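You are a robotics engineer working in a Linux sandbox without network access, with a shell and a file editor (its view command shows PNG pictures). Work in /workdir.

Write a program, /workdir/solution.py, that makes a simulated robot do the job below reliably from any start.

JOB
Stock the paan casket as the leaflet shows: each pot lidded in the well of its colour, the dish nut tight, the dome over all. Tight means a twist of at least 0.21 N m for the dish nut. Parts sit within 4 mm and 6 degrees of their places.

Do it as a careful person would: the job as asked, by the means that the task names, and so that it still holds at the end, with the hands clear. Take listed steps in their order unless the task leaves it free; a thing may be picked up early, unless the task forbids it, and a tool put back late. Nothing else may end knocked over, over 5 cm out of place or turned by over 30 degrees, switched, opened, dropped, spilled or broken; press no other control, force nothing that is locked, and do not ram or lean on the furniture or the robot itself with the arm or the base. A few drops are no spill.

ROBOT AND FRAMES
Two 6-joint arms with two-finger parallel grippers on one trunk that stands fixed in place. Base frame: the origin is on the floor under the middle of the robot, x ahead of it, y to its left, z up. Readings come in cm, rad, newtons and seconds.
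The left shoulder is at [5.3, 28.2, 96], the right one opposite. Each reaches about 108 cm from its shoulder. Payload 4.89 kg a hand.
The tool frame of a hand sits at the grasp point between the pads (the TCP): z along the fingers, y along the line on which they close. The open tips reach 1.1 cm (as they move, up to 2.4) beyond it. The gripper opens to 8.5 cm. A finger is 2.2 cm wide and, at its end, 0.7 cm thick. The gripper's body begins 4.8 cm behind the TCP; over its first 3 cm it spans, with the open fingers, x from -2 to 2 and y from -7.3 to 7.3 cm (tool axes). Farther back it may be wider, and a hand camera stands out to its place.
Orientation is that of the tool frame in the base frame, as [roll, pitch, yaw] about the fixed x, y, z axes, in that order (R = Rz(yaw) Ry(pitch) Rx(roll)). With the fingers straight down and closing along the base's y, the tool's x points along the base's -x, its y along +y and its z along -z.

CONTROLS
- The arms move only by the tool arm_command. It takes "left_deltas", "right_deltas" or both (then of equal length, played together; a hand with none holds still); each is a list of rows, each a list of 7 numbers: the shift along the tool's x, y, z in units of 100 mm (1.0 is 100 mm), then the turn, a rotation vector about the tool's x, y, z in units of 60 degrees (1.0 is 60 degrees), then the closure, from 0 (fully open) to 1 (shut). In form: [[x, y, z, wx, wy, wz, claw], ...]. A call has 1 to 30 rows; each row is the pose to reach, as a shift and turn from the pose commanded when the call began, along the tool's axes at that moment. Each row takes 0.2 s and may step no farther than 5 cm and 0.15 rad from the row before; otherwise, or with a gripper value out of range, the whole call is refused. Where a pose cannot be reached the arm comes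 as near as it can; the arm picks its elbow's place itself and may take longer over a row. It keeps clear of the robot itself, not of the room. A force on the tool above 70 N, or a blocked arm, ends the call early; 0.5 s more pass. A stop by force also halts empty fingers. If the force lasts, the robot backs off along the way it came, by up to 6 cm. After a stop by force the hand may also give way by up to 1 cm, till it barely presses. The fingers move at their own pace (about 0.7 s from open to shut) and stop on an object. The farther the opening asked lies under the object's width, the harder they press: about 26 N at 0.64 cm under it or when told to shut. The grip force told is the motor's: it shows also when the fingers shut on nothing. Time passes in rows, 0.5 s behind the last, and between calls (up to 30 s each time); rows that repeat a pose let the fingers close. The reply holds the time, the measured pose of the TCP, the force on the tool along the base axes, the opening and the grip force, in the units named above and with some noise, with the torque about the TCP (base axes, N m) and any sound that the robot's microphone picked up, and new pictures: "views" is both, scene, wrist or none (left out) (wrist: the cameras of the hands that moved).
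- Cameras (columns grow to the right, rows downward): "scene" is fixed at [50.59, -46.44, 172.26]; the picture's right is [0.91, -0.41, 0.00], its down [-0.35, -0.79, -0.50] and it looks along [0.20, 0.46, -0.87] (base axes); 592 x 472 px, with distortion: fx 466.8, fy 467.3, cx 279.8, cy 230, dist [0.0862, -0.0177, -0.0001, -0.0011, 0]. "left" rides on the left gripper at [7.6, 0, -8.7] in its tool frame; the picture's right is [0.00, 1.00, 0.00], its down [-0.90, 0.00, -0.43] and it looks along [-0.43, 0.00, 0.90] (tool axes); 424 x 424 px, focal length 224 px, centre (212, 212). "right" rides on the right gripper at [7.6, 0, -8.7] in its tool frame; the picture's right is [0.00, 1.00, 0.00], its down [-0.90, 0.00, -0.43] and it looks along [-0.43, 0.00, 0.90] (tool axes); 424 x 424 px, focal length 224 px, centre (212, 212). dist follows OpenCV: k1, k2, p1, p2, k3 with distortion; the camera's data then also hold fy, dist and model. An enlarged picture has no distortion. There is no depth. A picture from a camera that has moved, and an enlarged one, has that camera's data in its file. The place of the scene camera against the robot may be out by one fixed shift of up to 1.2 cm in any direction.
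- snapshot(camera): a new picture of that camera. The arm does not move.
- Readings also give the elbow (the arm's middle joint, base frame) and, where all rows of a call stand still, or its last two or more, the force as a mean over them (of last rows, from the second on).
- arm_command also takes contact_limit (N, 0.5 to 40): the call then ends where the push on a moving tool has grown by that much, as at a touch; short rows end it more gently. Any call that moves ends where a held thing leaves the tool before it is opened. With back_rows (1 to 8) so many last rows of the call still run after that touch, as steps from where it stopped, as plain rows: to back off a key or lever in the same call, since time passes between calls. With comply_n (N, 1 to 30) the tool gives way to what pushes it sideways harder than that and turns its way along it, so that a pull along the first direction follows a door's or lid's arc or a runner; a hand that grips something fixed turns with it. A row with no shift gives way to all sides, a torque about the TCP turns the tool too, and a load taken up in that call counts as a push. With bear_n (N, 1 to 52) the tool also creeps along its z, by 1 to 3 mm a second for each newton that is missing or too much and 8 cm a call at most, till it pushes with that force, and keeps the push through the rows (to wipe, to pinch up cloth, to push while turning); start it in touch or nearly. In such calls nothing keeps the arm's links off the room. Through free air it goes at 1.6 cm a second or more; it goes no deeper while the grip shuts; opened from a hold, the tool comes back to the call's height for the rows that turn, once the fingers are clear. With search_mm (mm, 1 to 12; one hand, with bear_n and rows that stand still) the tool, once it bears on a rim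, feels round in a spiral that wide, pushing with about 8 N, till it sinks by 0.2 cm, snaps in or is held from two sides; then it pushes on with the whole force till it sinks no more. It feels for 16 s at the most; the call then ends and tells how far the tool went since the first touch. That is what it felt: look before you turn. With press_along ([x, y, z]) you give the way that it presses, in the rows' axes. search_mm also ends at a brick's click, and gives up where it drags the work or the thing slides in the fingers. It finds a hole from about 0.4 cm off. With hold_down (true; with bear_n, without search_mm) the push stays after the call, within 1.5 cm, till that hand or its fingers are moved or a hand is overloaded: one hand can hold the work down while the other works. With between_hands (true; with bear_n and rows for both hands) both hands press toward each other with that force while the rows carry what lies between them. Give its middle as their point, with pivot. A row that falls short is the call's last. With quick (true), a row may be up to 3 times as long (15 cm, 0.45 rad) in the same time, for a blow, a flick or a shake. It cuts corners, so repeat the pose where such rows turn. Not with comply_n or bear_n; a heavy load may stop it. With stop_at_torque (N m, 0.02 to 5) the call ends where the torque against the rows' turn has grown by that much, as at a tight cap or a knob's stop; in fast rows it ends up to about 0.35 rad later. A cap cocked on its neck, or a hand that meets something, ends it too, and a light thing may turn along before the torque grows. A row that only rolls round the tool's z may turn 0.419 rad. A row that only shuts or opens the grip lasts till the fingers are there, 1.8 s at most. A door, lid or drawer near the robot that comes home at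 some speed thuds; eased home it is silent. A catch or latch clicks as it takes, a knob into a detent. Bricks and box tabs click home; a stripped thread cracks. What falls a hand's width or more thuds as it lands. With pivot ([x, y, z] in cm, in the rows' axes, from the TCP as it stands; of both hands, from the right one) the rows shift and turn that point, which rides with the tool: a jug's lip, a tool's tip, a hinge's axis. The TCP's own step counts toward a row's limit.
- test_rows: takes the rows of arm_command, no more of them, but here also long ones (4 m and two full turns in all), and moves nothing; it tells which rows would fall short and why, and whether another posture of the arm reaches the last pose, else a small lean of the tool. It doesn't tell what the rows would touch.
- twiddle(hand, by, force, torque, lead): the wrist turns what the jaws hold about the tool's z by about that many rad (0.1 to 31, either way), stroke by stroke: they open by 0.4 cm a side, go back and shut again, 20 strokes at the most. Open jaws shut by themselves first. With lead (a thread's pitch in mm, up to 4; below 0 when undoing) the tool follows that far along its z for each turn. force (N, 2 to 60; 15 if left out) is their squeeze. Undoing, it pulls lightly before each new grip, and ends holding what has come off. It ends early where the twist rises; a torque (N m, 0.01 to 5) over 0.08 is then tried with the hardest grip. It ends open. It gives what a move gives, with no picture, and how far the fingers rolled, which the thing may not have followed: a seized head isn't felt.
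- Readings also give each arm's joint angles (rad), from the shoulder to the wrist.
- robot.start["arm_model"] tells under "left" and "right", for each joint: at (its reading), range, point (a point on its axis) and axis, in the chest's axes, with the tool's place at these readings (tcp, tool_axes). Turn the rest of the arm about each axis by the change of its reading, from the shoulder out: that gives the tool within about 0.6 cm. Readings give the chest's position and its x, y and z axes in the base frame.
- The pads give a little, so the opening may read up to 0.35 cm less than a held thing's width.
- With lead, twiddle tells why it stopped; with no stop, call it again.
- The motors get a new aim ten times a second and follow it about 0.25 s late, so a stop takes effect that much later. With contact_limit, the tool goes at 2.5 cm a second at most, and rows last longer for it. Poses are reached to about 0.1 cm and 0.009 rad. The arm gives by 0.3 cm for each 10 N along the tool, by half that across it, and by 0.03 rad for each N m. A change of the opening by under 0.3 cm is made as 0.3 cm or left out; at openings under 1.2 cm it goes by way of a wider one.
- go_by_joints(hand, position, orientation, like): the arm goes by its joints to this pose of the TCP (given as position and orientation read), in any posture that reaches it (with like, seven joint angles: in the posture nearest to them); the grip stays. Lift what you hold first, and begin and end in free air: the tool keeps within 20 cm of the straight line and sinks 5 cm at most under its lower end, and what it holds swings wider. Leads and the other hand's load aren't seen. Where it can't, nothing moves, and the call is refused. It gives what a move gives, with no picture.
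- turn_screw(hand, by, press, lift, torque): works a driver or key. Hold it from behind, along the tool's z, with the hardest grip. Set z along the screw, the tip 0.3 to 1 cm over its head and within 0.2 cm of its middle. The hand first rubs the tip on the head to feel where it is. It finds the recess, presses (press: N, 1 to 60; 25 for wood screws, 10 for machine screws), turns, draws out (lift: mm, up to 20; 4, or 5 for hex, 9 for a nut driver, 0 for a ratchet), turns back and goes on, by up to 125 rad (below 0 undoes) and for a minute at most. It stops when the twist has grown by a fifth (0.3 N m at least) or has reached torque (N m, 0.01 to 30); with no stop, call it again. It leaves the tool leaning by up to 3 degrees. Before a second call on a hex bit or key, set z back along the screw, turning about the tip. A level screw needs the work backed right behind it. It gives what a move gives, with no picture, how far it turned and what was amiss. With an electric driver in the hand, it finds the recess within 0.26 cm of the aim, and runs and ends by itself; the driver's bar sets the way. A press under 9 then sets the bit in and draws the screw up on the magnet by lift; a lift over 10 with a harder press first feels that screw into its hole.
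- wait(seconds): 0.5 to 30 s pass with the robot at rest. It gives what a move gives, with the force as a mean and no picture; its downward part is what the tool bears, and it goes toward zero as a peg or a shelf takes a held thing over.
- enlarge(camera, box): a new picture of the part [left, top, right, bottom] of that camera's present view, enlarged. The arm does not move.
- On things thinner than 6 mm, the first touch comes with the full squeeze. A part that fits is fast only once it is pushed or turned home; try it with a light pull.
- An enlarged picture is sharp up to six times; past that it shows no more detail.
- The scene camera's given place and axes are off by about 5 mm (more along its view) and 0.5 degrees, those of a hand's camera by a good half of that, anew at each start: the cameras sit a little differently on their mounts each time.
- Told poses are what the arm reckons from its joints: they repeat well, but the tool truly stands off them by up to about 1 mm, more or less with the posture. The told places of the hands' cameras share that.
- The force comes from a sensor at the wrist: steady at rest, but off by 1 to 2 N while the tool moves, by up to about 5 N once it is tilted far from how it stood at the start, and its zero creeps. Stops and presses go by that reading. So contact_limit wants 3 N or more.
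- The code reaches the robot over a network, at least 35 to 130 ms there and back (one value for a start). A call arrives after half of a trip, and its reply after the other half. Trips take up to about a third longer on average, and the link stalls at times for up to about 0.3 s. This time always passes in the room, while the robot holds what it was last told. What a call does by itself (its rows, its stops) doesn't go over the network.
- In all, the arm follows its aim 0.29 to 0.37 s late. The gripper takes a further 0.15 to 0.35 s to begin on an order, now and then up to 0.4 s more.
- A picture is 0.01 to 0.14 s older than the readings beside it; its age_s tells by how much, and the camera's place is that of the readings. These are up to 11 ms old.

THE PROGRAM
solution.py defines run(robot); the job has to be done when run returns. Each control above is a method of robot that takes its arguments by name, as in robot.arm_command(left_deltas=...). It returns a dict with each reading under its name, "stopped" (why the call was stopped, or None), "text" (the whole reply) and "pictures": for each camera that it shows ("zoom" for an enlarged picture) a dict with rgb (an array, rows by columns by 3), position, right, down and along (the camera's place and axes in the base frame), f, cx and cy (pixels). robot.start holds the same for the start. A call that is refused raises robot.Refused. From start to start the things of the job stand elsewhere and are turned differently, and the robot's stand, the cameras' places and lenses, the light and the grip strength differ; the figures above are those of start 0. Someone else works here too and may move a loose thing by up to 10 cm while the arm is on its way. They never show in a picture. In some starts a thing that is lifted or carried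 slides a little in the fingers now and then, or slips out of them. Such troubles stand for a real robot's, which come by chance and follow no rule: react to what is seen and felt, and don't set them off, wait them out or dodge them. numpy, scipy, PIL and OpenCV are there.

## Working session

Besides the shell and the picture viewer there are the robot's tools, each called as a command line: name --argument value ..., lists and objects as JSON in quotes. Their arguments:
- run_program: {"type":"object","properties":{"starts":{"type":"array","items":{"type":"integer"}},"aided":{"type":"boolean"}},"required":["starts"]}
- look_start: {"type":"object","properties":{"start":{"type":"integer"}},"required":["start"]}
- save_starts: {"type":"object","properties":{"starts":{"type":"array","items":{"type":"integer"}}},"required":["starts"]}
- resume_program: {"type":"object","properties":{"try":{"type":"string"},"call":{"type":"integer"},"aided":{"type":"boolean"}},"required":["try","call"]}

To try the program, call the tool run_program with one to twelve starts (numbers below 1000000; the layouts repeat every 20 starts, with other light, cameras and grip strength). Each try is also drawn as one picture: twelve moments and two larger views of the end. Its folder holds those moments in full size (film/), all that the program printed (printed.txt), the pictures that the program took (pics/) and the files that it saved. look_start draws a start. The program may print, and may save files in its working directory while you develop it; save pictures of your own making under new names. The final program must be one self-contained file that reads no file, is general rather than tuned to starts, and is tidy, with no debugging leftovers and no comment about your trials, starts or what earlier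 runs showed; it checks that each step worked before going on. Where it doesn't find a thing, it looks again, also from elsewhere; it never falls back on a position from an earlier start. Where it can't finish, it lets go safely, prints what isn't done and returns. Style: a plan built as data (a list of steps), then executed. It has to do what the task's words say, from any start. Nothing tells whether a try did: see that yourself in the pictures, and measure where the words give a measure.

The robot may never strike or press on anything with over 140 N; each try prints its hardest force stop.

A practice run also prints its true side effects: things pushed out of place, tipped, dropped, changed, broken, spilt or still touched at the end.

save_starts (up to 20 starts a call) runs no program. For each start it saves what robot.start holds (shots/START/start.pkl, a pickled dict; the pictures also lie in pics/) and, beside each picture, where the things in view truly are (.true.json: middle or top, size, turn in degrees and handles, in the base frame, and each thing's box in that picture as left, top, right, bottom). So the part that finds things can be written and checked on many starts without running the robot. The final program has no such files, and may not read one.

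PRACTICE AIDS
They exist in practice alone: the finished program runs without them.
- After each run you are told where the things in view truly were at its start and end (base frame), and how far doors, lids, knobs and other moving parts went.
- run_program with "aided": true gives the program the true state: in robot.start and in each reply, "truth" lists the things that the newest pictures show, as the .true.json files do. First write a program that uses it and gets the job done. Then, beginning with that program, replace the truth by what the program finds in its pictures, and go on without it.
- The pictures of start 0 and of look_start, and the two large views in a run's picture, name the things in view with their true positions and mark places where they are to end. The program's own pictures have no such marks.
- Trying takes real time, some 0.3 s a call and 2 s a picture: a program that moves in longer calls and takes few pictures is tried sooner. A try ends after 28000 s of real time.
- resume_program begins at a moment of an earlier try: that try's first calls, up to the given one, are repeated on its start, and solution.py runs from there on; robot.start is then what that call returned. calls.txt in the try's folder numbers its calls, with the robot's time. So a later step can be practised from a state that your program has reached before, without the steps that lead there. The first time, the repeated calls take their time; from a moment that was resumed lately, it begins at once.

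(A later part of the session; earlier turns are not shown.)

```bash
cd /workdir/dev && sed -n 1,330p p4_job.py
```

```text
# ---------------------------------------------------------------- the job

WORKTOP = 76.0          # first guess of the table's height; the tray's fit replaces it
TALLEST = 16.5          # no part reaches higher over the table
CARRY = 11.0            # loads and finger tips travel this high over the table, clear of the post
DEPTH = 19.0            # the work area ends this far behind the tray; the leaflet and the crockery stand there
SURE = 0.47             # a fit with this score is believed
TWIST = 0.3             # N m, to which the nut is tightened
LEAST_TWIST = 0.24      # N m, that it must then be felt to bear
SLACK = 1.4             # the fingers open by this much more than a grip's width to take it
RELEASE = 0.6           # and by this much to let it go
REACH = {POT: 1.0, LID: -2.0, DISH: 1.0, NUT: 1.0, DOME: -6.0}   # stretch to spare straight over the post


class Job:
    """What the robot knows of the table, and the steps that it takes."""

    def __init__(self, robot):
        self.arms = [Arm(robot, "right"), Arm(robot, "left")]
        self.table = WORKTOP
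        self.tray = None
        self.home = None            # where the tray stood when first seen
        self.slid = False
        self.loose = []             # parts that lie about
        self.level_spots = []       # places where a part stood level

    # ---- what stands where

    @property
    def back(self):
        return np.inf if self.home is None else self.home[0] + DEPTH

    def things(self, *but):
        return [thing for thing in (self.tray, *self.loose) if thing and thing not in but]

    def missing(self, shape):
        known = [*self.loose, *self.tray.cargo, *(arm.load for arm in self.arms if arm.load)]
        return shape.count - sum(thing.shape is shape for thing in known)

    def room(self, *but):
        known = self.tray and self.missing(DOME) <= 0
        return Room(self.things(*but), self.table + (BOARD if known else TALLEST), self.back)

    def blockers(self, arm, pose, *but):
        solids = [solid for thing in self.things(*but) for solid in thing.solids()]
        return solids + ([pose.carry(arm.load)] if arm.load and arm.load not in but else [])

    def nearest_first(self, point):
        return sorted(self.arms, key=lambda arm: norm(flat(point - arm.base)))

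    # ---- getting about

    def travel(self, arm, goal, opening=None):
        """Takes the hand to the goal through free air, with the other arm out of the way."""
        for other in self.arms:
            if other is not arm and norm(other.pose.tcp - self.parking(other).tcp) > 3:
                self.drive(other, self.parking(other))
        if opening is not None:
            arm.asked = min(opening, OPEN)
        self.drive(arm, goal)

    def parking(self, arm):
        place = flat(arm.base) + [41, 6 * arm.sign, self.table + 32]
        axes = attitude(0)
        return Pose(place, swing(axes @ arm.load.axis, UP) @ axes if arm.load else axes)

    def drive(self, arm, goal):
        points = self.room().route(arm, goal, self.table + CARRY)
        pace = 2.5 if arm.load else 4.0
        arm.follow([pose for a, b in zip(points, points[1:]) for pose in arm.line(a, b, pace)] + [goal])
        if not arm.stopped and norm(arm.pose.tcp - goal.tcp) > 0.25:
            arm.glide(goal)
        if arm.stopped or norm(arm.pose.tcp - goal.tcp) > 1 or arm.pose.turn_from(goal) > 4:
            raise Trouble(f"the {arm.side} arm fell short of its goal ({arm.stopped})")

    def rise(self, arm):
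        """Lifts the hand straight out of its work, till the tips or the load are at carrying height."""
        lowest = arm.pose.carry(arm.load).bottom if arm.load else arm.pose.tcp[2] - 2.5
        height = self.table + CARRY - lowest
        if height > 0.3:
            near = arm.pose.shifted(min(height, 2.0) * UP) if arm.load else arm.pose.back(min(height, 3.0))
            far = arm.within_reach(near.shifted((arm.pose.tcp[2] + height - near.tcp[2]) * UP), 0.3)
            if arm.follow([*arm.line(arm.pose, near, 0.7), *arm.line(near, far, 2.0), far]):
                raise Trouble(f"the lift was stopped ({arm.stopped})")

    # ---- looking

    def overlook(self, arm, point, yaw, lean, half=None):
        """A picture of the table round a point, from high up."""
        for more in (0, 10, 20):
            pose = arm.facing(point, attitude(yaw, lean + more), 48, 12)
            if arm.spare(pose) > 1:
                break
        self.travel(arm, arm.within_reach(pose), OPEN)
        return arm.view((), point if half else None, half)

    def vantages(self, arm, thing):
        """Poses for close looks at a thing, best first, each from another side than those before."""
        room, options, used = self.room(), [], []
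        nearest = 16 + 2 * thing.shape.size
        for yaw, lean, farther in itertools.product(range(-90, 91, 30), (0, 12, 25), (0, 6, 13)):
            pose = arm.facing(thing.middle, attitude(arm.aim(thing.middle) + yaw, lean), nearest + farther, 18)
            slant = angle(arm.camera(pose)[0] - thing.middle, thing.axis)
            if arm.spare(pose) > 1:
                cost = 0.05 * abs(slant - (44 if thing.shape in SMALL else 25)) + 0.08 * farther
                options.append((cost + 0.006 * pose.turn_from(arm.pose), pose))

        def hindrance(pose):
            if room.clearance(arm, pose, OPEN) < 2.0 or any(pose.turn_from(other) < 40 for other in used):
                return np.inf
            return 4 * (1 - arm.sight(pose, self.blockers(arm, pose, thing)).share(thing))

        while pose := cheapest(options, hindrance)[1]:
            used.append(pose)
            yield pose

    def look_at(self, arm, thing, spread=1.5, firmness=2.0):
        """A picture of a known thing from where the hand is, and the thing's pose fitted to it."""
        view = arm.view(self.blockers(arm, arm.pose, thing), thing.middle, thing.shape.size + spread + 0.3)
        return view, best_fit(view, nearby(thing), spread, 2, firmness)

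    def inspect(self, guess):
        """Looks closely at what may be a part; gives what it is, or nothing."""
        for arm in self.nearest_first(guess.middle):
            for count, pose in enumerate(itertools.islice(self.vantages(arm, guess), 3)):
                self.travel(arm, pose, OPEN)
                view, thing = self.look_at(arm, guess, 2.0)
                if thing.score < 0.62:
                    shapes = SMALL if guess.shape in SMALL else [guess.shape]
                    fits = [best_fit(view, resting(view, shape, guess.middle, self.table, True), 2.0, 3)
                            for shape in shapes]
                    thing = max([thing, *fits], key=lambda t: merit(view, t))
                if merit(view, thing) >= SURE:
                    slant = angle(view.eye - thing.middle, thing.axis)
                    colour = view.colour(thing) if 32 < slant < 148 else None
                    if thing.shape is not POT or colour is not None:
                        return replace(thing, colour=colour)
                elif count or thing.score < 0.25:
                    return None
        return None

    def look_at_tray(self, arm, spread=1.5):
        """Fits the tray from where the hand is; tells whether it showed near its last known place."""
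        view, tray = self.look_at(arm, self.tray, spread, 3.0)
        if tray.score >= SURE:
            self.tray = self.with_wells_named(view, tray)
        return tray.score >= SURE

    @staticmethod
    def well_colours(view, tray):
        solids = tray.solids()
        colours = [view.colour(well, solids) for well in solids[1:6]]
        return np.array([[np.nan] * 2 if colour is None else colour for colour in colours])

    def with_wells_named(self, view, tray):
        """The tray turned by those fifths that bring each well's colour to its known place."""
        if tray.colour is None or len(tray.cargo) >= 10:
            return tray
        colours = self.well_colours(view, replace(tray, cargo=()))
        errors = [np.nansum(norm(np.roll(colours, -k, axis=0) - tray.colour)) + 0.6 * (k > 0) for k in range(5)]
        return replace(tray, axes=tray.axes @ turn(UP, 72 * np.argmin(errors)))

    # ---- steps: finding things

    def find_tray(self):
        """Finds the tray from high up, with a hand that is free, and then looks at it closely."""
        last, free = self.tray, [arm for arm in self.arms if not arm.load]
        middle = flat(sum(arm.base for arm in self.arms) / 2) + [76, 0, 0] if last is None else flat(last.middle)
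        for ahead, higher, arm in itertools.product((0, -14, 10), (0, -5, 5) if last is None else (0,), free):
            point = middle + [ahead, 6 * arm.sign, self.table + higher]
            view = self.overlook(arm, point, -15 * arm.sign, 10)
            for guess in find_large(view, TRAY, self.table + higher, cargo=last.cargo if last else ()):
                self.tray = replace(guess, colour=last and last.colour)
                for pose in itertools.islice(self.vantages(arm, self.tray), 2):
                    self.travel(arm, pose)
                    view, tray = self.look_at(arm, self.tray, 2.5, 0.5)
                    if tray.score >= SURE:
                        self.tray = self.with_wells_named(view, tray)
                        if last is None:
                            self.home, self.table = tray.middle, tray.bottom
                        return
                self.tray = last
        raise Trouble("the tray isn't to be seen")

    def calibrate(self, arm):
        """Works out how the camera sits on the hand from looks at the tray from several sides."""
        arm.mount_error, sightings = (np.zeros(3), np.zeros(3)), []
        for yaw, lean, distance in ((-105, 0, 27), (-30, -15, 30), (0, 25, 42), (30, 20, 27), (105, 0, 27)):
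            point = self.tray.at(2.0)
            wanted, room = attitude(arm.aim(point) + yaw * arm.sign, lean), self.room()
            outward = np.cross(point - arm.base, UP)
            poses = [arm.facing(point, turn(outward, more) @ wanted, distance + farther, 17)
                     for more in range(0, 41, 5) for farther in (0, 4, 8)]
            for pose in poses:
                if arm.spare(pose) > 1 and room.clearance(arm, pose, OPEN) > 1:
                    self.travel(arm, pose, OPEN)
                    view, tray = self.look_at(arm, self.tray, 2.0, 0.5)
                    if tray.score < SURE:
                        raise Trouble("the tray isn't where it was")
                    sightings.append((view, tray))
                    break
        if len(sightings) < 4:
            raise Trouble("the tray can't be seen from enough sides")
        shift, rotation, middle, misfit = mount_error(sightings)
        if misfit > 0.07:
            raise Trouble("the looks at the tray don't agree")
        arm.mount_error = shift, rotation
        self.tray = replace(self.tray, middle=middle)
        self.table = self.tray.bottom
        if self.tray.colour is None:
            colours = np.array([self.well_colours(view, tray) for view, tray in sightings])
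            if np.isnan(colours).all(axis=0).any():
                raise Trouble("a well's colour didn't show")
            self.tray.colour = np.nanmedian(colours, axis=0)

    def calibrate_camera(self, side):
        self.calibrate(next(arm for arm in self.arms if arm.side == side))

    def scan(self, arm, point, yaw, lean):
        """Looks over a stretch of the table: forgets parts that have gone, and gives what may be new ones."""
        view = self.overlook(arm, point, yaw, lean, 24)
        for thing in list(self.loose):
            view.blockers = self.blockers(arm, arm.pose, thing)
            if view.share(thing) > 0.8 and best_fit(view, [thing], 0.6, 1).score < 0.25:
                self.loose.remove(thing)
        view.blockers, found = [], []
        for shape in (DOME, DISH):
            if self.missing(shape) > 0:
                found += find_large(view, shape, self.table, self.back)
        if any(self.missing(shape) > 0 for shape in SMALL):
            taken = self.things() + [thing for thing in found if thing.score > SURE]
            found += find_small(view, self.table, taken, self.back - 3, any_way=bool(self.level_spots))
        return found

    def take_stock(self, around=None):
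        """Finds every part that isn't on the tray, beginning round a given point."""
        def lacking():
            return [shape for shape in (DOME, DISH, *SMALL) if self.missing(shape) > 0]

        def spot(ahead, aside):
            return flat(self.home) + [ahead, aside, self.table + 1]

        rounds = [[(arm, spot(ahead, aside * arm.sign), yaw * arm.sign, lean) for arm in self.arms]
                  for ahead, aside, yaw, lean in ((-8, 30, 0, 5), (-8, 30, 35, 18), (-5, 6, -20, 8),
                                                  (-12, 42, -30, 0), (0, 34, 60, 10))]
        if around is not None:
            arm = self.nearest_first(around)[0]
            rounds.insert(0, [(arm, flat(around) + (self.table + 1) * UP, arm.aim(around), 5)])
        for looks in rounds:
            guesses = []
            for look in looks if lacking() else ():
                guesses += [new for new in self.scan(*look) if not any(overlap(new, old) for old in guesses)]
            guesses.sort(key=lambda t: (t.shape is not DOME, t.score < 0.4, -t.middle[1]))
            self.loose += guesses
            try:
                while guesses:
                    pending = [guess.shape for guess in guesses]
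                    wanted = any(self.missing(shape) + pending.count(shape) > 0 for shape in REACH)
                    thing = self.inspect(guesses[0]) if wanted else None
                    self.loose.remove(guesses.pop(0))
                    if thing and not any(overlap(thing, old) for old in self.loose if old not in guesses):
                        self.loose.append(thing)
            finally:
                self.loose = [thing for thing in self.loose if thing not in guesses]
            self.loose.sort(key=lambda t: -t.score)
            for thing in self.loose[::-1]:
                if self.missing(thing.shape) < 0:
                    self.loose.remove(thing)
        if lacking():
            raise Trouble("not found: " + ", ".join(shape.name for shape in lacking()))

    def pairs(self, seats):
        """The loose parts that belong to these free seats, as (part, seat); pots go by their colours."""
        parts = [thing for thing in self.loose if thing.shape is seats[0].shape]
        if seats[0].shape is not POT:
            return [(part, seats[0]) for part in parts]
        errors = [(sum(norm(pot.colour - self.tray.colour[seat.well]) ** 2 for pot, seat in zip(order, seats)), order)
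                  for order in itertools.permutations(parts)]
        return list(zip(min(errors, key=lambda pair: pair[0])[1], seats))

    # ---- planning a part's way

    def best_placing(self, arm, load, target, room, near=None):
        """The cost and the pose of the best way to set the load down as the target stands."""
        opening, above = load.shape.grip.width + RELEASE, (self.table + CARRY - target.bottom) * UP
        aside = flat(target.middle - self.tray.middle)
        first = bearing(aside) if norm(aside) > 1 else arm.aim(target.middle)
        options = []
        for pose in placings(load, target, first):
            spare = min(arm.spare(pose), arm.spare(pose.shifted(above)))
            if spare > 0.4:
                yaw = abs(arm.yaw_and_lean(pose)[0] - arm.aim(pose.tcp))
                options.append((0.003 * yaw + (0.02 * pose.turn_from(near) if near else 0) + 0.3 / spare, pose))

        def narrowness(pose):
            cost = 0
            for share in (0, 0.2, 0.45, 1):
                if cost < np.inf:
                    gap = room.clearance(arm, pose.shifted(share * above), opening, enough=1.0)
                    cost = max(cost, tightness(gap, 1.0))
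            return cost

        return cheapest(options, narrowness)

    def best_grasp(self, arm, part, target, near=None):
        """The cost and the pose of the best grasp from which the part can be set down as the target stands."""
        room, opening, onward = self.room(part), part.shape.grip.width + SLACK, {}
        if part.tilt < 4:
            part = replace(part, axes=np.eye(3))
        floor = max(part.bottom, self.table + BOARD) if 4 <= part.tilt < 80 else part.bottom
        leans = (0, 10, -10, 20, -20, 30, -30) + ((45, -45, 60, -60) if part.shape in SMALL else ())
        options = []
        for pose, lean, bite in grasps(arm, part, floor + 0.13, leans):
            spare = min(arm.spare(pose), arm.spare(pose.back(9)))
            if spare > 0.6:
                slant, yaw = angle(pose.axes[:, 2], -UP), abs(arm.yaw_and_lean(pose)[0] - arm.aim(pose.tcp))
                cost = 0.03 * abs(lean) + 0.02 * slant + 0.004 * yaw + 0.7 / bite + 0.5 / spare
                cost += 2 * abs(pose.axes[2, 1]) + (0.02 * pose.turn_from(near) if near else 0)
                options.append((cost, (pose, lean)))

        def surcharge(option):
            pose, lean = option
            if lean not in onward:
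                onward[lean] = self.best_placing(arm, pose.take(part), target, room)[0]
            cost = onward[lean]
            for back, wanted in ((0, 1.2), (4, 1.5), (9, 2.0)):
                if cost < np.inf:
                    cost += tightness(room.clearance(arm, pose.back(back), opening, enough=wanted), wanted) / (1 + back / 4)
```

```bash
cd /workdir/dev && sed -n '331,$p' p4_job.py; cat dbg.py; cat mkd.sh mk.sh
```

```text
            return cost

        cost, option = cheapest(options, surcharge)
        return cost, option and option[0]

    # ---- taking and setting down

    def approach(self, arm, grasp, width):
        """Feels its way down from over a grasp, and shuts the fingers on what is `width` wide."""
        if not arm.glide(grasp.back(1.8), 0.5, contact_limit=6):
            arm.glide(grasp, 0.22, contact_limit=3.5)
        short = (grasp.tcp - arm.pose.tcp) @ grasp.axes[:, 2]
        if arm.stopped and short > 0.6:
            raise Trouble("the fingers met something on their way")
        if arm.stopped:
            arm.glide(arm.pose.back(0.12 + tip_reach(width) - tip_reach(arm.opening)), 0.3)
        arm.set_opening(0)
        if not -0.5 < arm.opening - width < 0.35:
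            arm.set_opening(width + SLACK)
            raise Trouble(f"the fingers didn't close on a part {width} cm wide")

    def pick(self, arm, part, grasp, target):
        """Takes the part, after looks from right over the grasp, and lifts it."""
        width = part.shape.grip.width
        for _ in range(3):
            self.travel(arm, grasp.back(9), width + SLACK)
            seen = self.look_at(arm, part)[1]
            self.loose.remove(part)
            if seen.score < SURE:
                raise Trouble(f"the {part.shape.name} isn't where it was", part.middle)
            self.loose.append(part := seen)
            grasp = self.best_grasp(arm, part, target, grasp)[1]
            if grasp is None:
                raise Trouble(f"the {part.shape.name} can't be taken as it lies")
            if norm(grasp.back(9).tcp - arm.pose.tcp) < 2 and grasp.turn_from(arm.pose) < 12:
                break
        self.travel(arm, grasp.back(7))
        self.loose.remove(part)
        try:
            self.approach(arm, grasp, width)
        except Trouble as trouble:
            raise Trouble(str(trouble), part.middle) from trouble
        if part.tilt < 3 and part.bottom < self.table + BOARD + 0.3:
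            self.level_spots.append(part)
        load = arm.pose.take(part)
        arm.load = replace(load, middle=load.middle * [1, 0, 1], axes=swing(load.axis, load.axis * [1, 0, 1]) @ load.axes)
        self.rise(arm)
        self.look_at_load(arm)

    def look_at_load(self, arm):
        """Sees how the part sits in the fingers."""
        self.check_load(arm)
        part = arm.pose.carry(arm.load)
        view = arm.view((), part.middle, part.shape.size + 1.2)
        fit = best_fit(view, nearby(part), 1.0, 2, 0.5)
        if fit.score < 0.55:
            guesses = [replace(part, middle=part.middle + deeper * arm.pose.axes[:, 2],
                               axes=turn(arm.pose.axes[:, 1], pitch) @ part.axes)
                       for deeper in (-0.5, 0.5, 1.0) for pitch in range(-45, 46, 9)]
            fit = max(fit, best_fit(view, guesses, 1.2, 4, 0.5), key=lambda t: t.score)
        if fit.score < 0.35:
            raise Trouble(f"the {part.shape.name} doesn't show in the fingers")
        arm.load = arm.pose.take(fit)

    def tray_vantage(self, arm, above):
        """A pose near `above` from which the camera sees enough of the tray past the load."""
        room, options = self.room(), []
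        axis = arm.load.middle @ above.axes.T + above.tcp
        for yaw, aside in itertools.product(range(-135, 136, 45), (0, 4, 8, 12)):
            axes = turn(UP, yaw) @ above.axes
            pose = Pose(axis - axes @ arm.load.middle - aside * unit(flat(axes[:, 0])), axes)
            if arm.spare(pose) > 0.3:
                options.append((0.01 * abs(yaw) + 0.06 * aside, pose))

        def hindrance(pose):
            if norm(pose.tcp - above.tcp) > 0.01 and room.clearance(arm, pose, arm.opening, arm.load) < 1.2:
                return np.inf
            return 15 * max(0.0, 0.38 - arm.sight(pose, self.blockers(arm, pose, self.tray)).share(self.tray))

        return cheapest(options, hindrance)[1] or above

    def line_up(self, arm, seat):
        """Brings the load right over its seat, by fresh looks at both; gives the pose that seats it."""
        goal, fresh = None, False
        for _ in range(6):
            goal = self.best_placing(arm, arm.load, self.tray.seated(seat), self.room(), goal)[1]
            if goal is None:
                if not self.bring_tray_near():
                    raise Trouble(f"the {seat.shape.name} can't be set down as it is held")
                fresh = False
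                continue
            above = goal.shifted((self.table + CARRY - self.tray.seated(seat).bottom) * UP)
            if fresh:
                self.travel(arm, above)
                return goal
            before = self.tray.seated(seat).middle
            self.travel(arm, self.tray_vantage(arm, above))
            held = arm.pose.carry(arm.load)
            self.look_at_load(arm)
            if self.look_at_tray(arm):
                fresh = norm(self.tray.seated(seat).middle - before) < 1
                fresh = fresh and angle(arm.pose.carry(arm.load).axis, held.axis) < 12
            else:
                self.find_tray()
        raise Trouble(f"the {seat.shape.name} doesn't come to rest over its place")

    def lower(self, arm, goal, seat):
        """Lowers the load till it bears; feels round for the hole if it stops short. Tells how far it is short."""
        if not arm.glide(goal.shifted((seat.entry - seat.height + 0.7) * UP), 0.5, contact_limit=6):
            arm.glide(goal.shifted(-0.5 * UP), 0.15, contact_limit=4)
        self.check_load(arm)
        short = arm.pose.tcp[2] - goal.tcp[2]
        if 0.2 < short < seat.entry - seat.height + 0.4:
            arm.follow([arm.pose] * 5, bear_n=8, search_mm=4, press_along=(-UP @ arm.pose.axes).tolist())
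            self.check_load(arm)
        return arm.pose.tcp[2] - goal.tcp[2]

    @staticmethod
    def check_load(arm):
        if abs(arm.opening - arm.load.shape.grip.width) > 0.6:
            raise Trouble(f"the {arm.load.shape.name} has left the fingers")

    def place(self, arm, seat):
        """Sets the load into its seat and lets go only once it is seen there."""
        for _ in range(3):
            self.lower(arm, self.line_up(arm, seat), seat)
            self.look_at_load(arm)
            tray = self.look_at(arm, self.tray, 0.6, 3.0)[1]
            off = arm.pose.carry(arm.load).middle - tray.seated(seat).middle
            if tray.score > 0.3 and norm(flat(off)) < 0.35 and abs(off[2]) < 0.35:
                self.tray = tray if tray.score >= SURE else self.tray
                return self.let_go(arm)
            self.rise(arm)
        raise Trouble(f"the {seat.shape.name} doesn't go into its place")

    def let_go(self, arm):
        """Opens the fingers and draws them back; gives the part as it was left."""
        part, arm.load = arm.pose.carry(arm.load), None
        arm.set_opening(part.shape.grip.width + RELEASE)
        self.rise(arm)
        return part

    def confirm(self, arm, part, seat):
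        """Checks from above that a part sits in its seat, and books it there."""
        self.loose.append(part)
        try:
            self.travel(arm, arm.within_reach(arm.pose.shifted(max(0.0, part.at(part.shape.height)[2] + 8
                                                                   - arm.pose.tcp[2]) * UP)), OPEN)
            for _ in range(2):
                seen = self.look_at(arm, part, 1.0)[1]
                if seen.score >= SURE and self.look_at_tray(arm):
                    off = seen.middle - self.tray.seated(seat).middle
                    if norm(flat(off)) < 0.3 and abs(off[2]) < 0.35 and seen.tilt < (9 if seat.shape is NUT else 5):
                        self.tray.cargo += (seat,)
                        return
                self.travel(arm, next(self.vantages(arm, part), arm.pose))
        finally:
            self.loose.remove(part)
        raise Trouble(f"the {seat.shape.name} doesn't sit in its place", part.middle)

    # ---- steps: doing the work

    def fill(self, seats):
        """Puts a part into each of these seats."""
        while free := [seat for seat in seats if seat not in self.tray.cargo]:
            self.take_stock()
            self.bring_tray_near()
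            plans = []
            for part, seat in self.pairs(free):
                for arm in self.nearest_first(part.middle):
                    cost, grasp = self.best_grasp(arm, part, self.tray.seated(seat))
                    if grasp:
                        plans.append((cost, arm, part, seat, grasp))
                        break
            if not plans:
                raise Trouble(f"no {seats[0].shape.name} can be taken as it lies")
            _, arm, part, seat, grasp = min(plans, key=lambda plan: plan[0])
            self.pick(arm, part, grasp, self.tray.seated(seat))
            self.confirm(arm, self.place(arm, seat), seat)

    def spare_over_post(self, arm, middle):
        return arm.spare(Pose(flat(middle) + (self.table + 16) * UP, attitude(arm.aim(middle))))

    def in_reach(self, middle):
        """Tells whether the parts still to come could be put on a tray that stood here."""
        needs = [(self.nearest_first(part.middle)[0], REACH[part.shape]) for part in self.loose]
        needs += [(arm, REACH[arm.load.shape]) for arm in self.arms if arm.load]
        spares = {arm: self.spare_over_post(arm, middle) for arm in self.arms}
        turnable = NUT_HOME in self.tray.cargo or max(spares.values()) > REACH[NUT]
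        return turnable and all(spares[arm] > spare for arm, spare in needs)

    def way_is_free(self, goal):
        """Tells whether the tray can slide straight to this place."""
        way = flat(np.linspace(self.tray.middle, goal, 12))
        for part in self.loose:
            gaps = norm(way - flat(part.middle)) - TRAY.radius - part.shape.size
            if gaps.min() < min(0.7, gaps[0] - 0.05):
                return False
        return True

    def bring_tray_near(self):
        """Slides the tray toward the robot, between the boards, if it is out of reach. Tells whether it did."""
        if self.in_reach(self.tray.middle):
            return False
        spots = [self.home + [-nearer, aside, 0] for nearer in np.arange(-6, 18, 0.5) for aside in np.arange(-2, 2.1)]
        spots = [spot for spot in spots if self.in_reach(spot + [0.7, 0, 0])]
        for spot in sorted(spots, key=lambda spot: norm(spot - self.tray.middle) + abs(spot[1] - self.home[1]) / 2):
            if self.way_is_free(spot):
                self.slide_tray(spot)
                return True
        return False

    def slide_tray(self, goal):
        """Slides the tray over the table by whatever is topmost on its post."""
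        def handle():
            on_post = [seat for seat in self.tray.cargo if seat.well is None]
            return self.tray.seated(on_post[-1]) if on_post else self.tray

        def plan(arm, near=None):
            shift, room = flat(goal - self.tray.middle), self.room(self.tray)
            options = [(0.03 * abs(lean) + 0.01 * pose.turn_from(near or arm.pose) + 1 / bite, pose)
                       for pose, lean, bite in grasps(arm, handle(), self.table, (0, 10, 20, 30))
                       if min(arm.spare(pose.back(9)), arm.spare(pose), arm.spare(pose.shifted(shift)),
                              arm.spare(pose.shifted(shift).back(5))) > 0.8]
            return cheapest(options, lambda pose: max(
                tightness(room.clearance(arm, pose.shifted(share * shift), 5.0), 2.0) for share in (0, 0.5, 1)))

        plans = [(*plan(arm), arm) for arm in self.arms if not arm.load]
        _, grasp, arm = min(plans, key=lambda plan: plan[0])
        width = handle().shape.grip.width
        for _ in range(2):
            if grasp is None:
                raise Trouble("the tray is out of reach")
            self.travel(arm, grasp.back(9), width + SLACK)
            if not self.look_at_tray(arm):
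                raise Trouble("the tray isn't where it was")
            grasp = plan(arm, grasp)[1]
            if grasp and grasp.turn_from(arm.pose) < 12:
                break
        self.travel(arm, grasp.back(7))
        self.approach(arm, grasp, width)
        start, self.slid = arm.pose.tcp, True
        arm.glide(arm.pose.shifted(flat(goal - self.tray.middle)), 0.5, contact_limit=25)
        self.tray = replace(self.tray, middle=self.tray.middle + flat(arm.pose.tcp - start))
        arm.set_opening(width + SLACK)
        arm.glide(arm.within_reach(arm.pose.back(8), 0.3), 1.0)
        if not self.look_at_tray(arm) or norm(flat(self.tray.middle - goal)) > 1.5:
            raise Trouble("the tray didn't slide to where it should")

    def slide_tray_back(self):
        """Slides the tray back to near its first place, as far as the dome can still be put on."""
        away = flat(self.tray.middle - self.home)
        if self.slid and norm(away) > 4.5:
            for distance in np.arange(3.5, norm(away) - 1, 0.5):
                spot = self.home + distance * unit(away)
                if self.in_reach(spot + [0.7, 0, 0]) and self.way_is_free(spot):
                    return self.slide_tray(spot)

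    def tighten(self):
        """Screws the nut down and makes sure that it bears the twist."""
        if NUT_HOME in self.tray.cargo:
            return
        self.fill([NUT_STARTED])
        self.bring_tray_near()
        arm = max(self.arms, key=lambda arm: min(self.spare_over_post(arm, self.tray.middle), 2.0)
                  - norm(arm.pose.tcp - self.tray.middle) / 100)
        width, axes = NUT.grip.width, attitude(arm.aim(self.tray.middle))
        for _ in range(8):
            nut = self.tray.seated(NUT_STARTED)
            self.travel(arm, arm.within_reach(Pose(nut.middle + 7 * UP, axes), 0.3), width + SLACK)
            if not self.look_at_tray(arm):
                raise Trouble("the tray isn't where it was")
            tray, self.tray = self.tray, replace(self.tray, cargo=self.tray.cargo[:-1])
            nut = self.look_at(arm, tray.seated(replace(NUT_HOME, height=8.4)), 1.0, 0.5)[1]
            self.tray = tray
            if nut.score < SURE or norm(flat(nut.middle - tray.middle)) > 0.3:
                self.tray.cargo = tray.cargo[:-1]
                raise Trouble("the nut isn't on the post")
            height = nut.middle[2] - NUT.height / 2 - tray.bottom
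            grasp = Pose(tray.at(height - 0.1 + tip_reach(width)), axes)
            self.travel(arm, grasp.back(4))
            self.approach(arm, grasp, width)
            if height < NUT_HOME.height + 0.2 and self.bears_twist(arm):
                self.tray.cargo = (*self.tray.cargo[:-1], NUT_HOME)
            else:
                for _ in range(4):
                    arm.call("twiddle", hand=arm.side, by=25, lead=THREAD_PITCH, torque=TWIST)
                    if arm.stopped:
                        break
            arm.set_opening(width + SLACK)
            arm.glide(arm.pose.back(4), 1.0)
            if NUT_HOME in self.tray.cargo:
                return
        raise Trouble("the nut doesn't come tight")

    def bears_twist(self, arm):
        """Turns the gripped nut on a little, and tells whether it pushed back hard enough."""
        start, zero = arm.pose, arm.torque
        for _ in range(12):
            arm.follow([Pose(arm.pose.tcp, arm.pose.axes @ turn(UP, degrees)) for degrees in (0.6, 1.2, 1.2, 1.2)])
            twist = (zero - arm.torque) @ start.axes[:, 2]
            if twist > TWIST:
                break
        return twist > LEAST_TWIST

    def clear_hands(self):
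        for arm in self.arms:
            self.drive(arm, self.parking(arm))

    # ---- when something goes wrong

    def put_down(self, arm):
        """Stands the load on a free, level place."""
        room = self.room()
        for spot in sorted(self.level_spots, key=lambda spot: norm(spot.middle - arm.pose.tcp)):
            target = Thing(arm.load.shape, flat(spot.middle) + (spot.bottom + arm.load.shape.height / 2) * UP)
            free = all(norm(flat(thing.middle - spot.middle)) > thing.shape.radius + target.shape.radius + 0.5
                       for thing in self.things())
            goal = free and spot.shape.radius > target.shape.radius - 1 and self.best_placing(
                arm, arm.load, target, room)[1]
            if goal:
                self.travel(arm, goal.shifted((self.table + CARRY - target.bottom) * UP))
                break
        height = arm.pose.carry(arm.load).bottom - self.table
        if not arm.glide(arm.pose.shifted(min(0.0, BOARD + 1 - height) * UP), 0.5, contact_limit=6):
            arm.glide(arm.pose.shifted(-2.5 * UP), 0.15, contact_limit=4)
        return self.let_go(arm).middle

    def empty_hands(self):
        """Sets down what the hands hold and lifts them; gives the place where a part was left or lost."""
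        around = None
        for arm in self.arms:
            if arm.load and abs(arm.opening - arm.load.shape.grip.width) < 0.6:
                around = self.put_down(arm)
            elif arm.load:
                around, arm.load = arm.pose.tcp, None
            elif arm.asked < 1:
                arm.set_opening(arm.opening + SLACK)
            self.rise(arm)
        return around

    def recover(self, trouble):
        """Starts afresh with empty hands and new looks at the tray and at the part that went astray."""
        places = [place for place in (self.empty_hands(), trouble.around) if place is not None]
        self.find_tray()
        if places:
            self.take_stock(places[0])

    def stand_down(self):
        self.empty_hands()
        self.clear_hands()


@dataclass(frozen=True)
class Step:
    text: str
    action: object
    arguments: tuple = ()
    tries: int = 4
    needed: bool = True


PLAN = [
    Step("find the tray", Job.find_tray, tries=1),
    Step("calibrate the right hand's camera", Job.calibrate_camera, ("right",)),
    Step("calibrate the left hand's camera", Job.calibrate_camera, ("left",)),
    Step("find the parts", Job.take_stock, tries=2),
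    Step("put each pot into the well of its colour", Job.fill, (POT_SEATS,), tries=8),
    Step("put a lid on each pot", Job.fill, (LID_SEATS,), tries=8),
    Step("put the leaf dish onto the post", Job.fill, ([DISH_SEAT],)),
    Step("screw the nut on tight", Job.tighten, tries=6),
    Step("slide the tray back", Job.slide_tray_back, tries=2, needed=False),
    Step("put the dome over all", Job.fill, ([DOME_SEAT],)),
    Step("take the hands away", Job.clear_hands, tries=2),
]


def perform(job, step):
    """Does one step, trying again after a trouble; tells whether it worked."""
    trouble = None
    for _ in range(step.tries):
        try:
            if trouble:
                job.recover(trouble)
            step.action(job, *step.arguments)
            return True
        except Trouble as error:
            trouble = error
            print(f"{step.text}: {trouble}")
    return False


def run(robot):
    job = Job(robot)
    for number, step in enumerate(PLAN):
        if not perform(job, step) and step.needed:
            print("not done:", "; ".join(left.text for left in PLAN[number:-1]))
            perform(job, Step("let go", Job.stand_down, tries=1))
            return
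    print("the casket is stocked and closed")


# ================================================================ development harness
import pickle, time, os, traceback
_LOG=open('log.txt','w',buffering=1); _S=dict(t=0.,n=0,truth=[],pic=0,step='',depth=0,job=None)
np.set_printoptions(precision=2,suppress=True,linewidth=200)
def log(*a): print('%6.1f #%d'%(_S['t'],_S['n']),' '*_S['depth'],*a,file=_LOG)
_NAMES={'tray':'tray','dome':'casket dome','dish':'leaf dish','nut':'dish nut','lid':'pot lid','pot':' pot'}
def _true(t):
    c=[x for x in _S['truth'] if x['name'].endswith(_NAMES[t.shape.name])]
    if not c: return ''
    x=min(c,key=lambda x:norm(np.array(x['centre'])-t.middle))
    return ' | err %s tilt %s %s'%(t.middle-x['centre'],x['tilt'],x['name'][:6] if t.shape is POT else '')
def fmt(x):
    if isinstance(x,Thing): return '<%s %s t%.0f s%.2f%s>'%(x.shape.name,x.middle,x.tilt,x.score,'' if x.colour is None or x.shape is TRAY else ' c%s'%x.colour)
    if isinstance(x,Pose): return '(%s yaw%.0f lean%.0f)'%(x.tcp,bearing(-x.axes[:,0]),angle(x.axes[:,2],-UP))
    if isinstance(x,Arm): return x.side
    if isinstance(x,Seat): return 'seat:%s%s'%(x.shape.name,'' if x.well is None else x.well)
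    if isinstance(x,(list,tuple)): return '['+' '.join(map(fmt,x))+']'
    if isinstance(x,(View,Room)): return '.'
    if isinstance(x,float): return '%.2f'%x
    return str(x)
def _save(view,things,tag):
    im=np.clip(view.rgb[:,:,::-1],0,255).astype(np.uint8).copy()
    for t in things:
        for q in view.edges(t,max(t.shape.size/25,5/view.scale(t.middle)))[1]: cv2.circle(im,tuple(np.round(q).astype(int).tolist()),0,(255,0,255),-1)
    im=im[::-1,::-1].copy(); cv2.putText(im,'%d %s %s'%(_S['n'],tag,' '.join('%.2f'%t.score for t in things[:6])),(2,14),0,0.5,(0,255,255))
    cv2.imwrite('v%04d_%s.jpg'%(_S['n'],tag),im)
class _Robot:
    def __init__(s,r): s.r=r; s.start=r.start; s.Refused=r.Refused
    def __getattr__(s,name):
        f=getattr(s.r,name)
        def g(**kw):
            r=f(**kw); _S['n']+=1; _S['t']=r.get('time_s',_S['t'])
            if r.get('pictures') and 'truth' in r: _S['truth']=r['truth']
            opts={k:v for k,v in kw.items() if not k.endswith('deltas') and k not in('camera','box')}
            if r['stopped'] or opts:
                sd=kw.get('hand') or ('left' if 'left_deltas' in kw else 'right')
                extra=[l[:170] for l in r['text'].split('\n') if l and not l.startswith(('left','right','chest','time_s','stopped'))]
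                log('  .',name,fmt(list(opts.items())),r[sd+'_position'],'F',r[sd+'_wrist_force'],'T',r[sd+'_wrist_torque'],'o',r[sd+'_opening'],(r['stopped'] or '')[:110],extra or '')
            elif 'text' in r and any(w in r['text'] for w in('thud','click','crack','sound')): log('  SOUND',[l for l in r['text'].split('\n') if any(w in l for w in('thud','click','crack','sound'))])
            return r
        return g
def _wrap(name,pre=True):
    f=getattr(Job,name)
    def g(self,*a,**k):
        if pre: log('>',name,*map(fmt,a))
        _S['depth']+=1; t0=time.process_time()
        try: r=f(self,*a,**k)
        finally: _S['depth']-=1
        if name=='look_at':
            _save(r[0],[r[1]],r[1].shape.name); log('look',a[0].side,fmt(r[1]),'moved',r[1].middle-a[1].middle,_true(r[1]))
        elif name=='look_at_load':
            t=a[0].pose.carry(a[0].load); _save(_S['view'],[t],'load'); log('load',fmt(t),'in hand',a[0].load.middle,a[0].load.axis,'o',a[0].opening,_true(t))
        elif name=='scan': _save(_S['view'],r,'scan'); [log('  cand',fmt(t),_true(t)) for t in r]
        elif name=='inspect': log('  =',fmt(r),_true(r) if r else '')
        elif name=='calibrate': log('  = mount',a[0].mount_error[0],np.degrees(a[0].mount_error[1]),'table %.2f'%self.table,self.tray.colour.ravel())
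        elif name=='best_grasp': log('grasp',a[0].side,fmt(a[1]),fmt(r),'beta %.0f'%angle(-r[1].axes[:,2],a[1].axis) if r[1] else '','cpu %.1f'%(time.process_time()-t0))
        elif name in('lower','bears_twist','line_up'): log('  =',name,fmt(r))
        return r
    setattr(Job,name,g)
for _n in('find_tray','calibrate','scan','inspect','pick','place','confirm','slide_tray','put_down','recover'): _wrap(_n)
for _n in('look_at','look_at_load','best_grasp','lower','bears_twist','line_up'): _wrap(_n,False)
_view=Arm.view
def _v(self,*a,**k): _S['view']=_view(self,*a,**k); return _S['view']
Arm.view=_v
_set=Arm.set_opening
def _so(self,o): _set(self,o); log('  opening',o,'->',self.opening)
Arm.set_opening=_so
class _P(pickle.Pickler):
    def persistent_id(s,o):
        if isinstance(o,Shape): return o.name
        if isinstance(o,_Robot): return 'robot'
        if isinstance(o,type) and o.__name__ in('Job','Arm','Thing','Pose','Seat'): return o.__name__
def _dump(job,tag):
    with open('state_%d_%s.pkl'%(_S['n'],tag),'wb') as f: _P(f).dump((job,_S['number']))
def _load(path,robot):
    class U(pickle.Unpickler):
        def persistent_load(s,i): return robot if i=='robot' else globals()[i] if i[0].isupper() else globals()[i.upper()]
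    return U(open(path,'rb')).load()
_stock=Job.take_stock
def _ts(self,around=None):
    if around is None: _dump(self,'s%d'%_S['number'])
    return _stock(self,around)
Job.take_stock=_ts
_Ti=Trouble.__init__
def _ti(self,text,around=None): _Ti(self,text,around); log('TROUBLE',text,around)
Trouble.__init__=_ti
def run(robot):
    robot=_Robot(robot); first=0
    if 'RESUME' in globals():
        job,first=_load(RESUME,robot); _S['n']=int(RESUME.split('_')[-2])
    else: job=Job(robot)
    try:
        for number,step in list(enumerate(PLAN))[first:globals().get('UNTIL',99)]:
            _S['number']=number; log('STEP',step.text); _dump(job,'s%d'%number)
            if not perform(job,step) and step.needed:
                print('not done',step.text); perform(job,Step('let go',Job.stand_down,tries=1)); return
        print('done at',_S['t'],'s, calls',_S['n'])
    except Exception:
        log(traceback.format_exc()); print(traceback.format_exc()[-500:])
#!/bin/bash
# development build; arguments are extra python lines
cd /workdir/dev; cat p1_geometry.py p2_vision.py p3_arm.py p4_job.py dbg.py > /workdir/solution.py
for l in "$@"; do echo "$l" >> /workdir/solution.py; done
python -m py_compile /workdir/solution.py
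#!/bin/bash
cd /workdir/dev; cat "$@" > /workdir/solution.py
```

```bash
cd /workdir && ls runs | tail -5; ls runs/009_start6 | head -30; grep -n "place right\|place left" runs/009_start6/log.txt; tail -45 runs/009_start6/log.txt | cut -c1-260
```

```text
008_start116
008_start119
009_start0
009_start12
009_start6
calls.txt
film
film.png
log.txt
pics
printed.txt
solution.py
state_0_s0.pkl
state_108_s4.pkl
state_129_s4.pkl
state_150_s4.pkl
state_15_s2.pkl
state_173_s4.pkl
state_28_s3.pkl
state_5_s1.pkl
state_87_s4.pkl
v0005_tray.jpg
v0007_tray.jpg
v0009_tray.jpg
v0011_tray.jpg
v0013_tray.jpg
v0015_tray.jpg
v0020_tray.jpg
v0022_tray.jpg
v0024_tray.jpg
v0026_tray.jpg
v0028_tray.jpg
v0031_scan.jpg
v0034_scan.jpg
v0036_dome.jpg
110: 271.6 #95  > place right seat:pot3
134: 315.3 #116  > place right seat:pot0
157: 359.4 #137  > place right seat:pot2
179: 402.1 #158  > place right seat:pot4
201: 450.1 #181  > place right seat:pot1
 382.8 #150  grasp right <pot [ 82.64 -24.02  78.55] t0 s0.77 c[0.98 0.04]> [1.45 ([ 82.64 -24.02  80.51] yaw3 lean0)] beta 0 cpu 0.3
 382.8 #150  grasp right <pot [ 72.04 -25.72  78.57] t0 s0.80 c[-0.01  0.  ]> [1.45 ([ 72.04 -25.72  80.52] yaw2 lean0)] beta 0 cpu 0.4
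 382.8 #150  > pick right <pot [ 72.04 -25.72  78.57] t0 s0.80 c[-0.01  0.  ]> ([ 72.04 -25.72  80.52] yaw2 lean0) <pot [ 79.28 -10.55  78.24] t0 s0.00>
 387.2 #152   look right <pot [ 72.04 -25.73  78.55] t0 s0.84 c[-0.01  0.  ]> moved [ 0.01 -0.01 -0.02]  | err [ 0.14 -0.03  0.05] tilt 0 white 
 387.2 #152   grasp right <pot [ 72.04 -25.73  78.55] t0 s0.84 c[-0.01  0.  ]> [1.45 ([ 72.04 -25.73  80.51] yaw2 lean0)] beta 0 cpu 0.2
 393.4 #154     . arm_command [[contact_limit 6]] [71.99, -25.73, 82.33] F [-0.6, -0.3, -0.7] T [0.05, -0.08, 0.01] o 5.41  
 396.6 #155     . arm_command [[contact_limit 3.50]] [72.09, -25.72, 80.5] F [-0.6, -0.2, -0.4] T [0.04, -0.07, 0.01] o 5.41  
 398.8 #156     opening 0 -> 4.0
 402.1 #158   load <pot [ 72.01 -25.73  88.71] t0 s0.73 c[-0.01  0.  ]> in hand [ 0.02 -0.04  1.99] [ 0.    0.01 -1.  ] o 4.0  | err [ 0.11 -0.03  0.01] tilt 0 white 
 402.1 #158  > place right seat:pot4
 406.0 #160    load <pot [ 79.36 -10.5   88.74] t0 s0.62 c[-0.01  0.  ]> in hand [ 0.03 -0.03  1.98] [-0.    0.01 -1.  ] o 4.0  | err [0.06 0.   0.04] tilt 0 white 
 406.0 #161    look right <tray [77.26 -6.12 80.69] t0 s0.67> moved [ 0.04 -0.    0.  ]  | err [ 0.06 -0.02  0.09] tilt 0 
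 409.0 #162     = line_up ([ 79.35 -10.57  80.22] yaw-65 lean0)
 414.1 #163      . arm_command [[contact_limit 6]] [79.29, -10.57, 81.6] F [-0.9, 0.3, -0.8] T [-0.05, -0.14, 0.03] o 4.0  
 417.6 #164      . arm_command [[contact_limit 4]] [79.29, -10.59, 80.19] F [-0.9, 0.1, -0.6] T [0.01, -0.15, 0.01] o 4.0 stopped in row 14 (right hand): the force on the tool changed by as much as was asked; the commanded pose now  
 417.6 #164     = lower -0.03
 417.6 #165   load <pot [ 79.37 -10.48  78.24] t0 s0.47 c[-0.01  0.  ]> in hand [ 0.05 -0.03  1.96] [-0.    0.01 -1.  ] o 4.0  | err [0.07 0.02 0.04] tilt 0 white 
 417.6 #166   look right <tray [77.29 -6.12 80.64] t0 s0.54> moved [ 0.02  0.   -0.05]  | err [ 0.09 -0.02  0.04] tilt 0 
 420.4 #167     opening 4.6499999999999995 -> 4.7
 424.0 #168  > confirm right <pot [ 79.37 -10.48  78.24] t0 s0.47 c[-0.01  0.  ]> seat:pot4
 426.7 #170   look right <pot [78.98 -9.8  78.77] t10 s0.46 c[-0.01  0.  ]> moved [-0.39  0.69  0.53]  | err [-0.32  0.7   0.57] tilt 0 white 
 430.8 #172   look right <pot [ 79.39 -10.52  78.26] t0 s0.74 c[-0.01  0.  ]> moved [ 0.03 -0.03  0.02]  | err [ 0.09 -0.02  0.06] tilt 0 white 
 430.8 #173   look right <tray [77.28 -6.12 80.74] t0 s0.59> moved [-0.  -0.   0.1]  | err [ 0.08 -0.02  0.14] tilt 0 
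 430.8 #173  grasp right <pot [ 82.64 -24.02  78.55] t0 s0.77 c[0.98 0.04]> [1.45 ([ 82.64 -24.02  80.51] yaw3 lean0)] beta 0 cpu 0.3
 430.8 #173  > pick right <pot [ 82.64 -24.02  78.55] t0 s0.77 c[0.98 0.04]> ([ 82.64 -24.02  80.51] yaw3 lean0) <pot [78.24 -1.32 78.29] t0 s0.00>
 435.2 #175   look right <pot [ 82.61 -24.01  78.53] t0 s0.78 c[0.98 0.04]> moved [-0.03  0.01 -0.02]  | err [ 0.11 -0.01  0.03] tilt 0 red po
 435.2 #175   grasp right <pot [ 82.61 -24.01  78.53] t0 s0.78 c[0.98 0.04]> [1.45 ([ 82.61 -24.01  80.49] yaw3 lean0)] beta 0 cpu 0.2
 441.4 #177     . arm_command [[contact_limit 6]] [82.57, -24.0, 82.29] F [-1.0, -0.1, -0.6] T [0.02, -0.15, 0.01] o 5.47  
 444.5 #178     . arm_command [[contact_limit 3.50]] [82.59, -24.01, 80.46] F [-1.7, -0.2, -0.2] T [0.04, -0.25, 0.0] o 5.47  
 446.7 #179     opening 0 -> 4.0
 450.1 #181   load <pot [ 82.63 -24.1   88.72] t0 s0.75 c[0.98 0.04]> in hand [-0.05 -0.03  1.99] [ 0. -0. -1.] o 4.0  | err [0.13 0.   0.02] tilt 0 red po
 450.1 #181  > place right seat:pot1
 457.5 #184    load <pot [78.38 -1.34 88.76] t0 s0.76 c[0.98 0.04]> in hand [-0.03 -0.03  1.97] [-0. -0. -1.] o 4.0  | err [ 0.08 -0.04  0.06] tilt 0 red po
 457.5 #185    look right <tray [77.25 -6.13 80.65] t0 s0.70> moved [-0.03 -0.01 -0.09]  | err [ 0.05 -0.03  0.05] tilt 0 
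 460.5 #186     = line_up ([78.24 -1.3  80.17] yaw-101 lean0)
 465.7 #187      . arm_command [[contact_limit 6]] [78.22, -1.29, 81.55] F [-0.7, 0.1, -1.2] T [0.0, -0.1, 0.01] o 4.0  
 468.4 #188      . arm_command [[contact_limit 4]] [78.21, -1.28, 80.55] F [-1.6, -0.6, -0.3] T [0.07, -0.11, 0.01] o 4.0 stopped in row 11 (right hand): the force on the tool changed by as much as was asked; the commanded pose now  
 485.8 #189      . arm_command [[bear_n 8] [search_mm 4] [press_along [0.00 0.00 1.00]]] [78.26, -1.29, 80.12] F [0.0, -7.5, 6.9] T [-0.04, -0.27, -0.01] o 4.0  ['the right tool went since the first touch: [0.08, -0.01, -0.44]']
 485.8 #189     = lower -0.05
 485.8 #190   load <pot [78.36 -1.27 78.24] t0 s0.70 c[0.98 0.04]> in hand [-0.01 -0.02  1.9 ] [-0.01 -0.   -1.  ] o 4.0  | err [ 0.06 -0.07  0.04] tilt 0 red po
 485.8 #191   look right <tray [77.19 -6.16 80.65] t0 s0.68> moved [-0.06 -0.03 -0.01]  | err [ 0.09 -0.06  0.05] tilt 0 
 488.7 #192     opening 4.6499999999999995 -> 4.6
 492.3 #193  > confirm right <pot [78.36 -1.27 78.24] t0 s0.70 c[0.98 0.04]> seat:pot1
 495.0 #195   look right <pot [78.35 -1.29 78.19] t0 s0.78 c[0.98 0.04]> moved [-0.01 -0.02 -0.05]  | err [ 0.05 -0.09 -0.01] tilt 0 red po
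 495.0 #196   look right <tray [77.19 -6.14 80.64] t0 s0.66> moved [ 0.    0.02 -0.01]  | err [ 0.09 -0.04  0.04] tilt 0 
```

```bash
cd /workdir && cat runs/009_start6/printed.txt | cut -c1-300 | tail -60; cat shots/6/pics/000_scene.true.json | head -c 2500; cat dev/v.py; cat mont.py
```

```text
done at 495.0 s, calls 196
{"time_s": 0.0, "things": [{"name": "paan casket tray", "centre": [77.2, -6.1, 80.6], "size": [17.4, 17.4, 9.3], "yaw": -155.0, "tilt": 0, "foot_top_z": [76.0, 85.3], "box": [271, 200, 350, 264]}, {"name": "white pot", "centre": [71.9, -25.7, 78.5], "size": [4.1, 4.0, 3.4], "yaw": 172.0, "tilt": 0, "foot_top_z": [76.8, 80.2], "box": [301, 295, 322, 322]}, {"name": "pot lid", "centre": [60.3, 22.7, 77.7], "size": [4.2, 4.2, 2.5], "yaw": 38.0, "tilt": 22, "foot_top_z": [75.5, 80.0], "box": [211, 148, 226, 162]}, {"name": "blue pot", "centre": [64.1, -42.2, 78.5], "size": [4.1, 4.0, 3.4], "yaw": -83.0, "tilt": 0, "foot_top_z": [76.8, 80.2], "box": [279, 384, 303, 415]}, {"name": "pot lid", "centre": [69.3, 12.7, 78.0], "size": [4.2, 4.2, 2.5], "yaw": -171.0, "tilt": 0, "foot_top_z": [76.8, 79.3], "box": [252, 170, 268, 183]}, {"name": "red pot", "centre": [82.5, -24.0, 78.5], "size": [4.1, 4.0, 3.4], "yaw": -47.0, "tilt": 0, "foot_top_z": [76.8, 80.2], "box": [349, 278, 371, 304]}, {"name": "pot lid", "centre": [78.9, 21.7, 78.0], "size": [4.2, 4.2, 2.5], "yaw": -135.0, "tilt": 0, "foot_top_z": [76.8, 79.3], "box": [281, 140, 298, 153]}, {"name": "green pot", "centre": [64.1, -22.6, 78.5], "size": [4.1, 4.0, 3.4], "yaw": -52.0, "tilt": 0, "foot_top_z": [76.8, 80.2], "box": [257, 289, 278, 315]}, {"name": "pot lid", "centre": [77.1, 13.1, 78.0], "size": [4.2, 4.2, 2.5], "yaw": 81.0, "tilt": 0, "foot_top_z": [76.8, 79.3], "box": [282, 164, 300, 177]}, {"name":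 "yellow pot", "centre": [73.7, -46.9, 78.5], "size": [4.1, 4.0, 3.4], "yaw": -86.0, "tilt": 0, "foot_top_z": [76.8, 80.2], "box": [340, 400, 367, 431]}, {"name": "pot lid", "centre": [84.5, 34.2, 77.8], "size": [4.2, 4.2, 2.5], "yaw": 34.0, "tilt": 30, "foot_top_z": [75.3, 80.3], "box": [292, 107, 306, 119]}, {"name": "leaf dish", "centre": [78.1, -36.4, 77.6], "size": [11.6, 11.6, 1.6], "yaw": -94.0, "tilt": 0, "foot_top_z": [76.8, 78.4], "box": [326, 325, 391, 385]}, {"name": "casket dome", "centre": [68.0, 40.5, 83.7], "size": [15.5, 15.5, 14.1], "yaw": -180.0, "tilt": 5, "foot_top_z": [75.8, 91.7], "box": [204, 61, 266, 127]}, {"name": "dish nut", "centre": [83.6, -50.1, 77.5], "size": [2.8, 2.8, 1.4], "yaw": 131.0, "tilt": 0, "foot_top_z": [76.8, 78.2], "box": [407, 415, 426, 434]}, {"name": "dome board", "centre": [72.5, 26.8, 76.4], "size": [30.0, 22.0, 0.8], "yaw": -92.0, "tilt": 0, "foot_top_z": [76.0, 76.8], "box": [215, 99, 316, 188]}, {"name": "pot board", "centre": [73.8, -36.1, 76.4], "size"import sys; sys.path.insert(0,'/workdir/dev')
exec(open('/workdir/dev/p1_geometry.py').read()); exec(open('/workdir/dev/p2_vision.py').read())
from util import data,tile,load
import pickle,glob,time
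def mkview(p):
    c=p['pic']; A=np.stack([c['right'],c['down'],c['along']],1); u,_,vt=np.linalg.svd(A)
    return View(c['rgb'],np.array(c['position']),u@vt,c['f'],np.array([c['cx'],c['cy']])-0.5,Pose(p['p'],p['R']),round(p['opening'],1),[])
def shape_of(n): return TRAY if 'tray' in n else LID if 'lid' in n else NUT if 'nut' in n else DISH if 'dish' in n else DOME if 'dome' in n and 'board' not in n else POT if n.endswith('pot') else None
def draw(v,things,size=None,txt='',around=None):
    im=np.clip(v.rgb[:,:,::-1],0,255).astype(np.uint8); k=2; im=cv2.resize(im,None,fx=k,fy=k,interpolation=cv2.INTER_CUBIC)
    for t in things:
        P,px,n=v.edges(t,max(t.shape.size/25,3/v.scale(t.middle)))
        for q in px: cv2.circle(im,tuple(np.round((q+0.5)*k-0.5).astype(int)),1,(255,0,255),-1)
    if around is not None:
        u,w=((v.project(things[0].middle)+0.5)*k).astype(int); h=int(around*v.scale(things[0].middle)*k)
        im=cv2.getRectSubPix(im,(2*h,2*h),(float(u),float(w)))
    im=im[::-1,::-1].copy()
    if size: im=cv2.resize(im,(size,size),interpolation=cv2.INTER_AREA)
    cv2.putText(im,txt,(2,11),0,0.4,(0,255,255)); return im
def white(rgb):
    px=rgb[:250].reshape(-1,3).astype(float)+1; px=px[(px.min(1)>50)&(px.max(1)<245)]
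    return np.median(px/px.mean(1,keepdims=True),0)
import sys,cv2,numpy as np
# mont.py out cols size files...
out,cols,size=sys.argv[1],int(sys.argv[2]),int(sys.argv[3])
ims=[]
for f in sys.argv[4:]:
    rot=f.endswith('@'); f=f.rstrip('@')
    im=cv2.imread(f)
    if rot: im=im[::-1,::-1]
    k=size/max(im.shape[:2]); im=cv2.resize(im,None,fx=k,fy=k,interpolation=cv2.INTER_CUBIC if k>1 else cv2.INTER_AREA)
    c=np.zeros((size,size,3),np.uint8); c[:im.shape[0],:im.shape[1]]=im[:size,:size]
    cv2.putText(c,f.split('/')[-1][:-4],(3,12),0,0.4,(0,255,255),1); ims.append(c)
while len(ims)%cols: ims.append(np.zeros_like(ims[0]))
cv2.imwrite(out,np.vstack([np.hstack(ims[i:i+cols]) for i in range(0,len(ims),cols)]))
```

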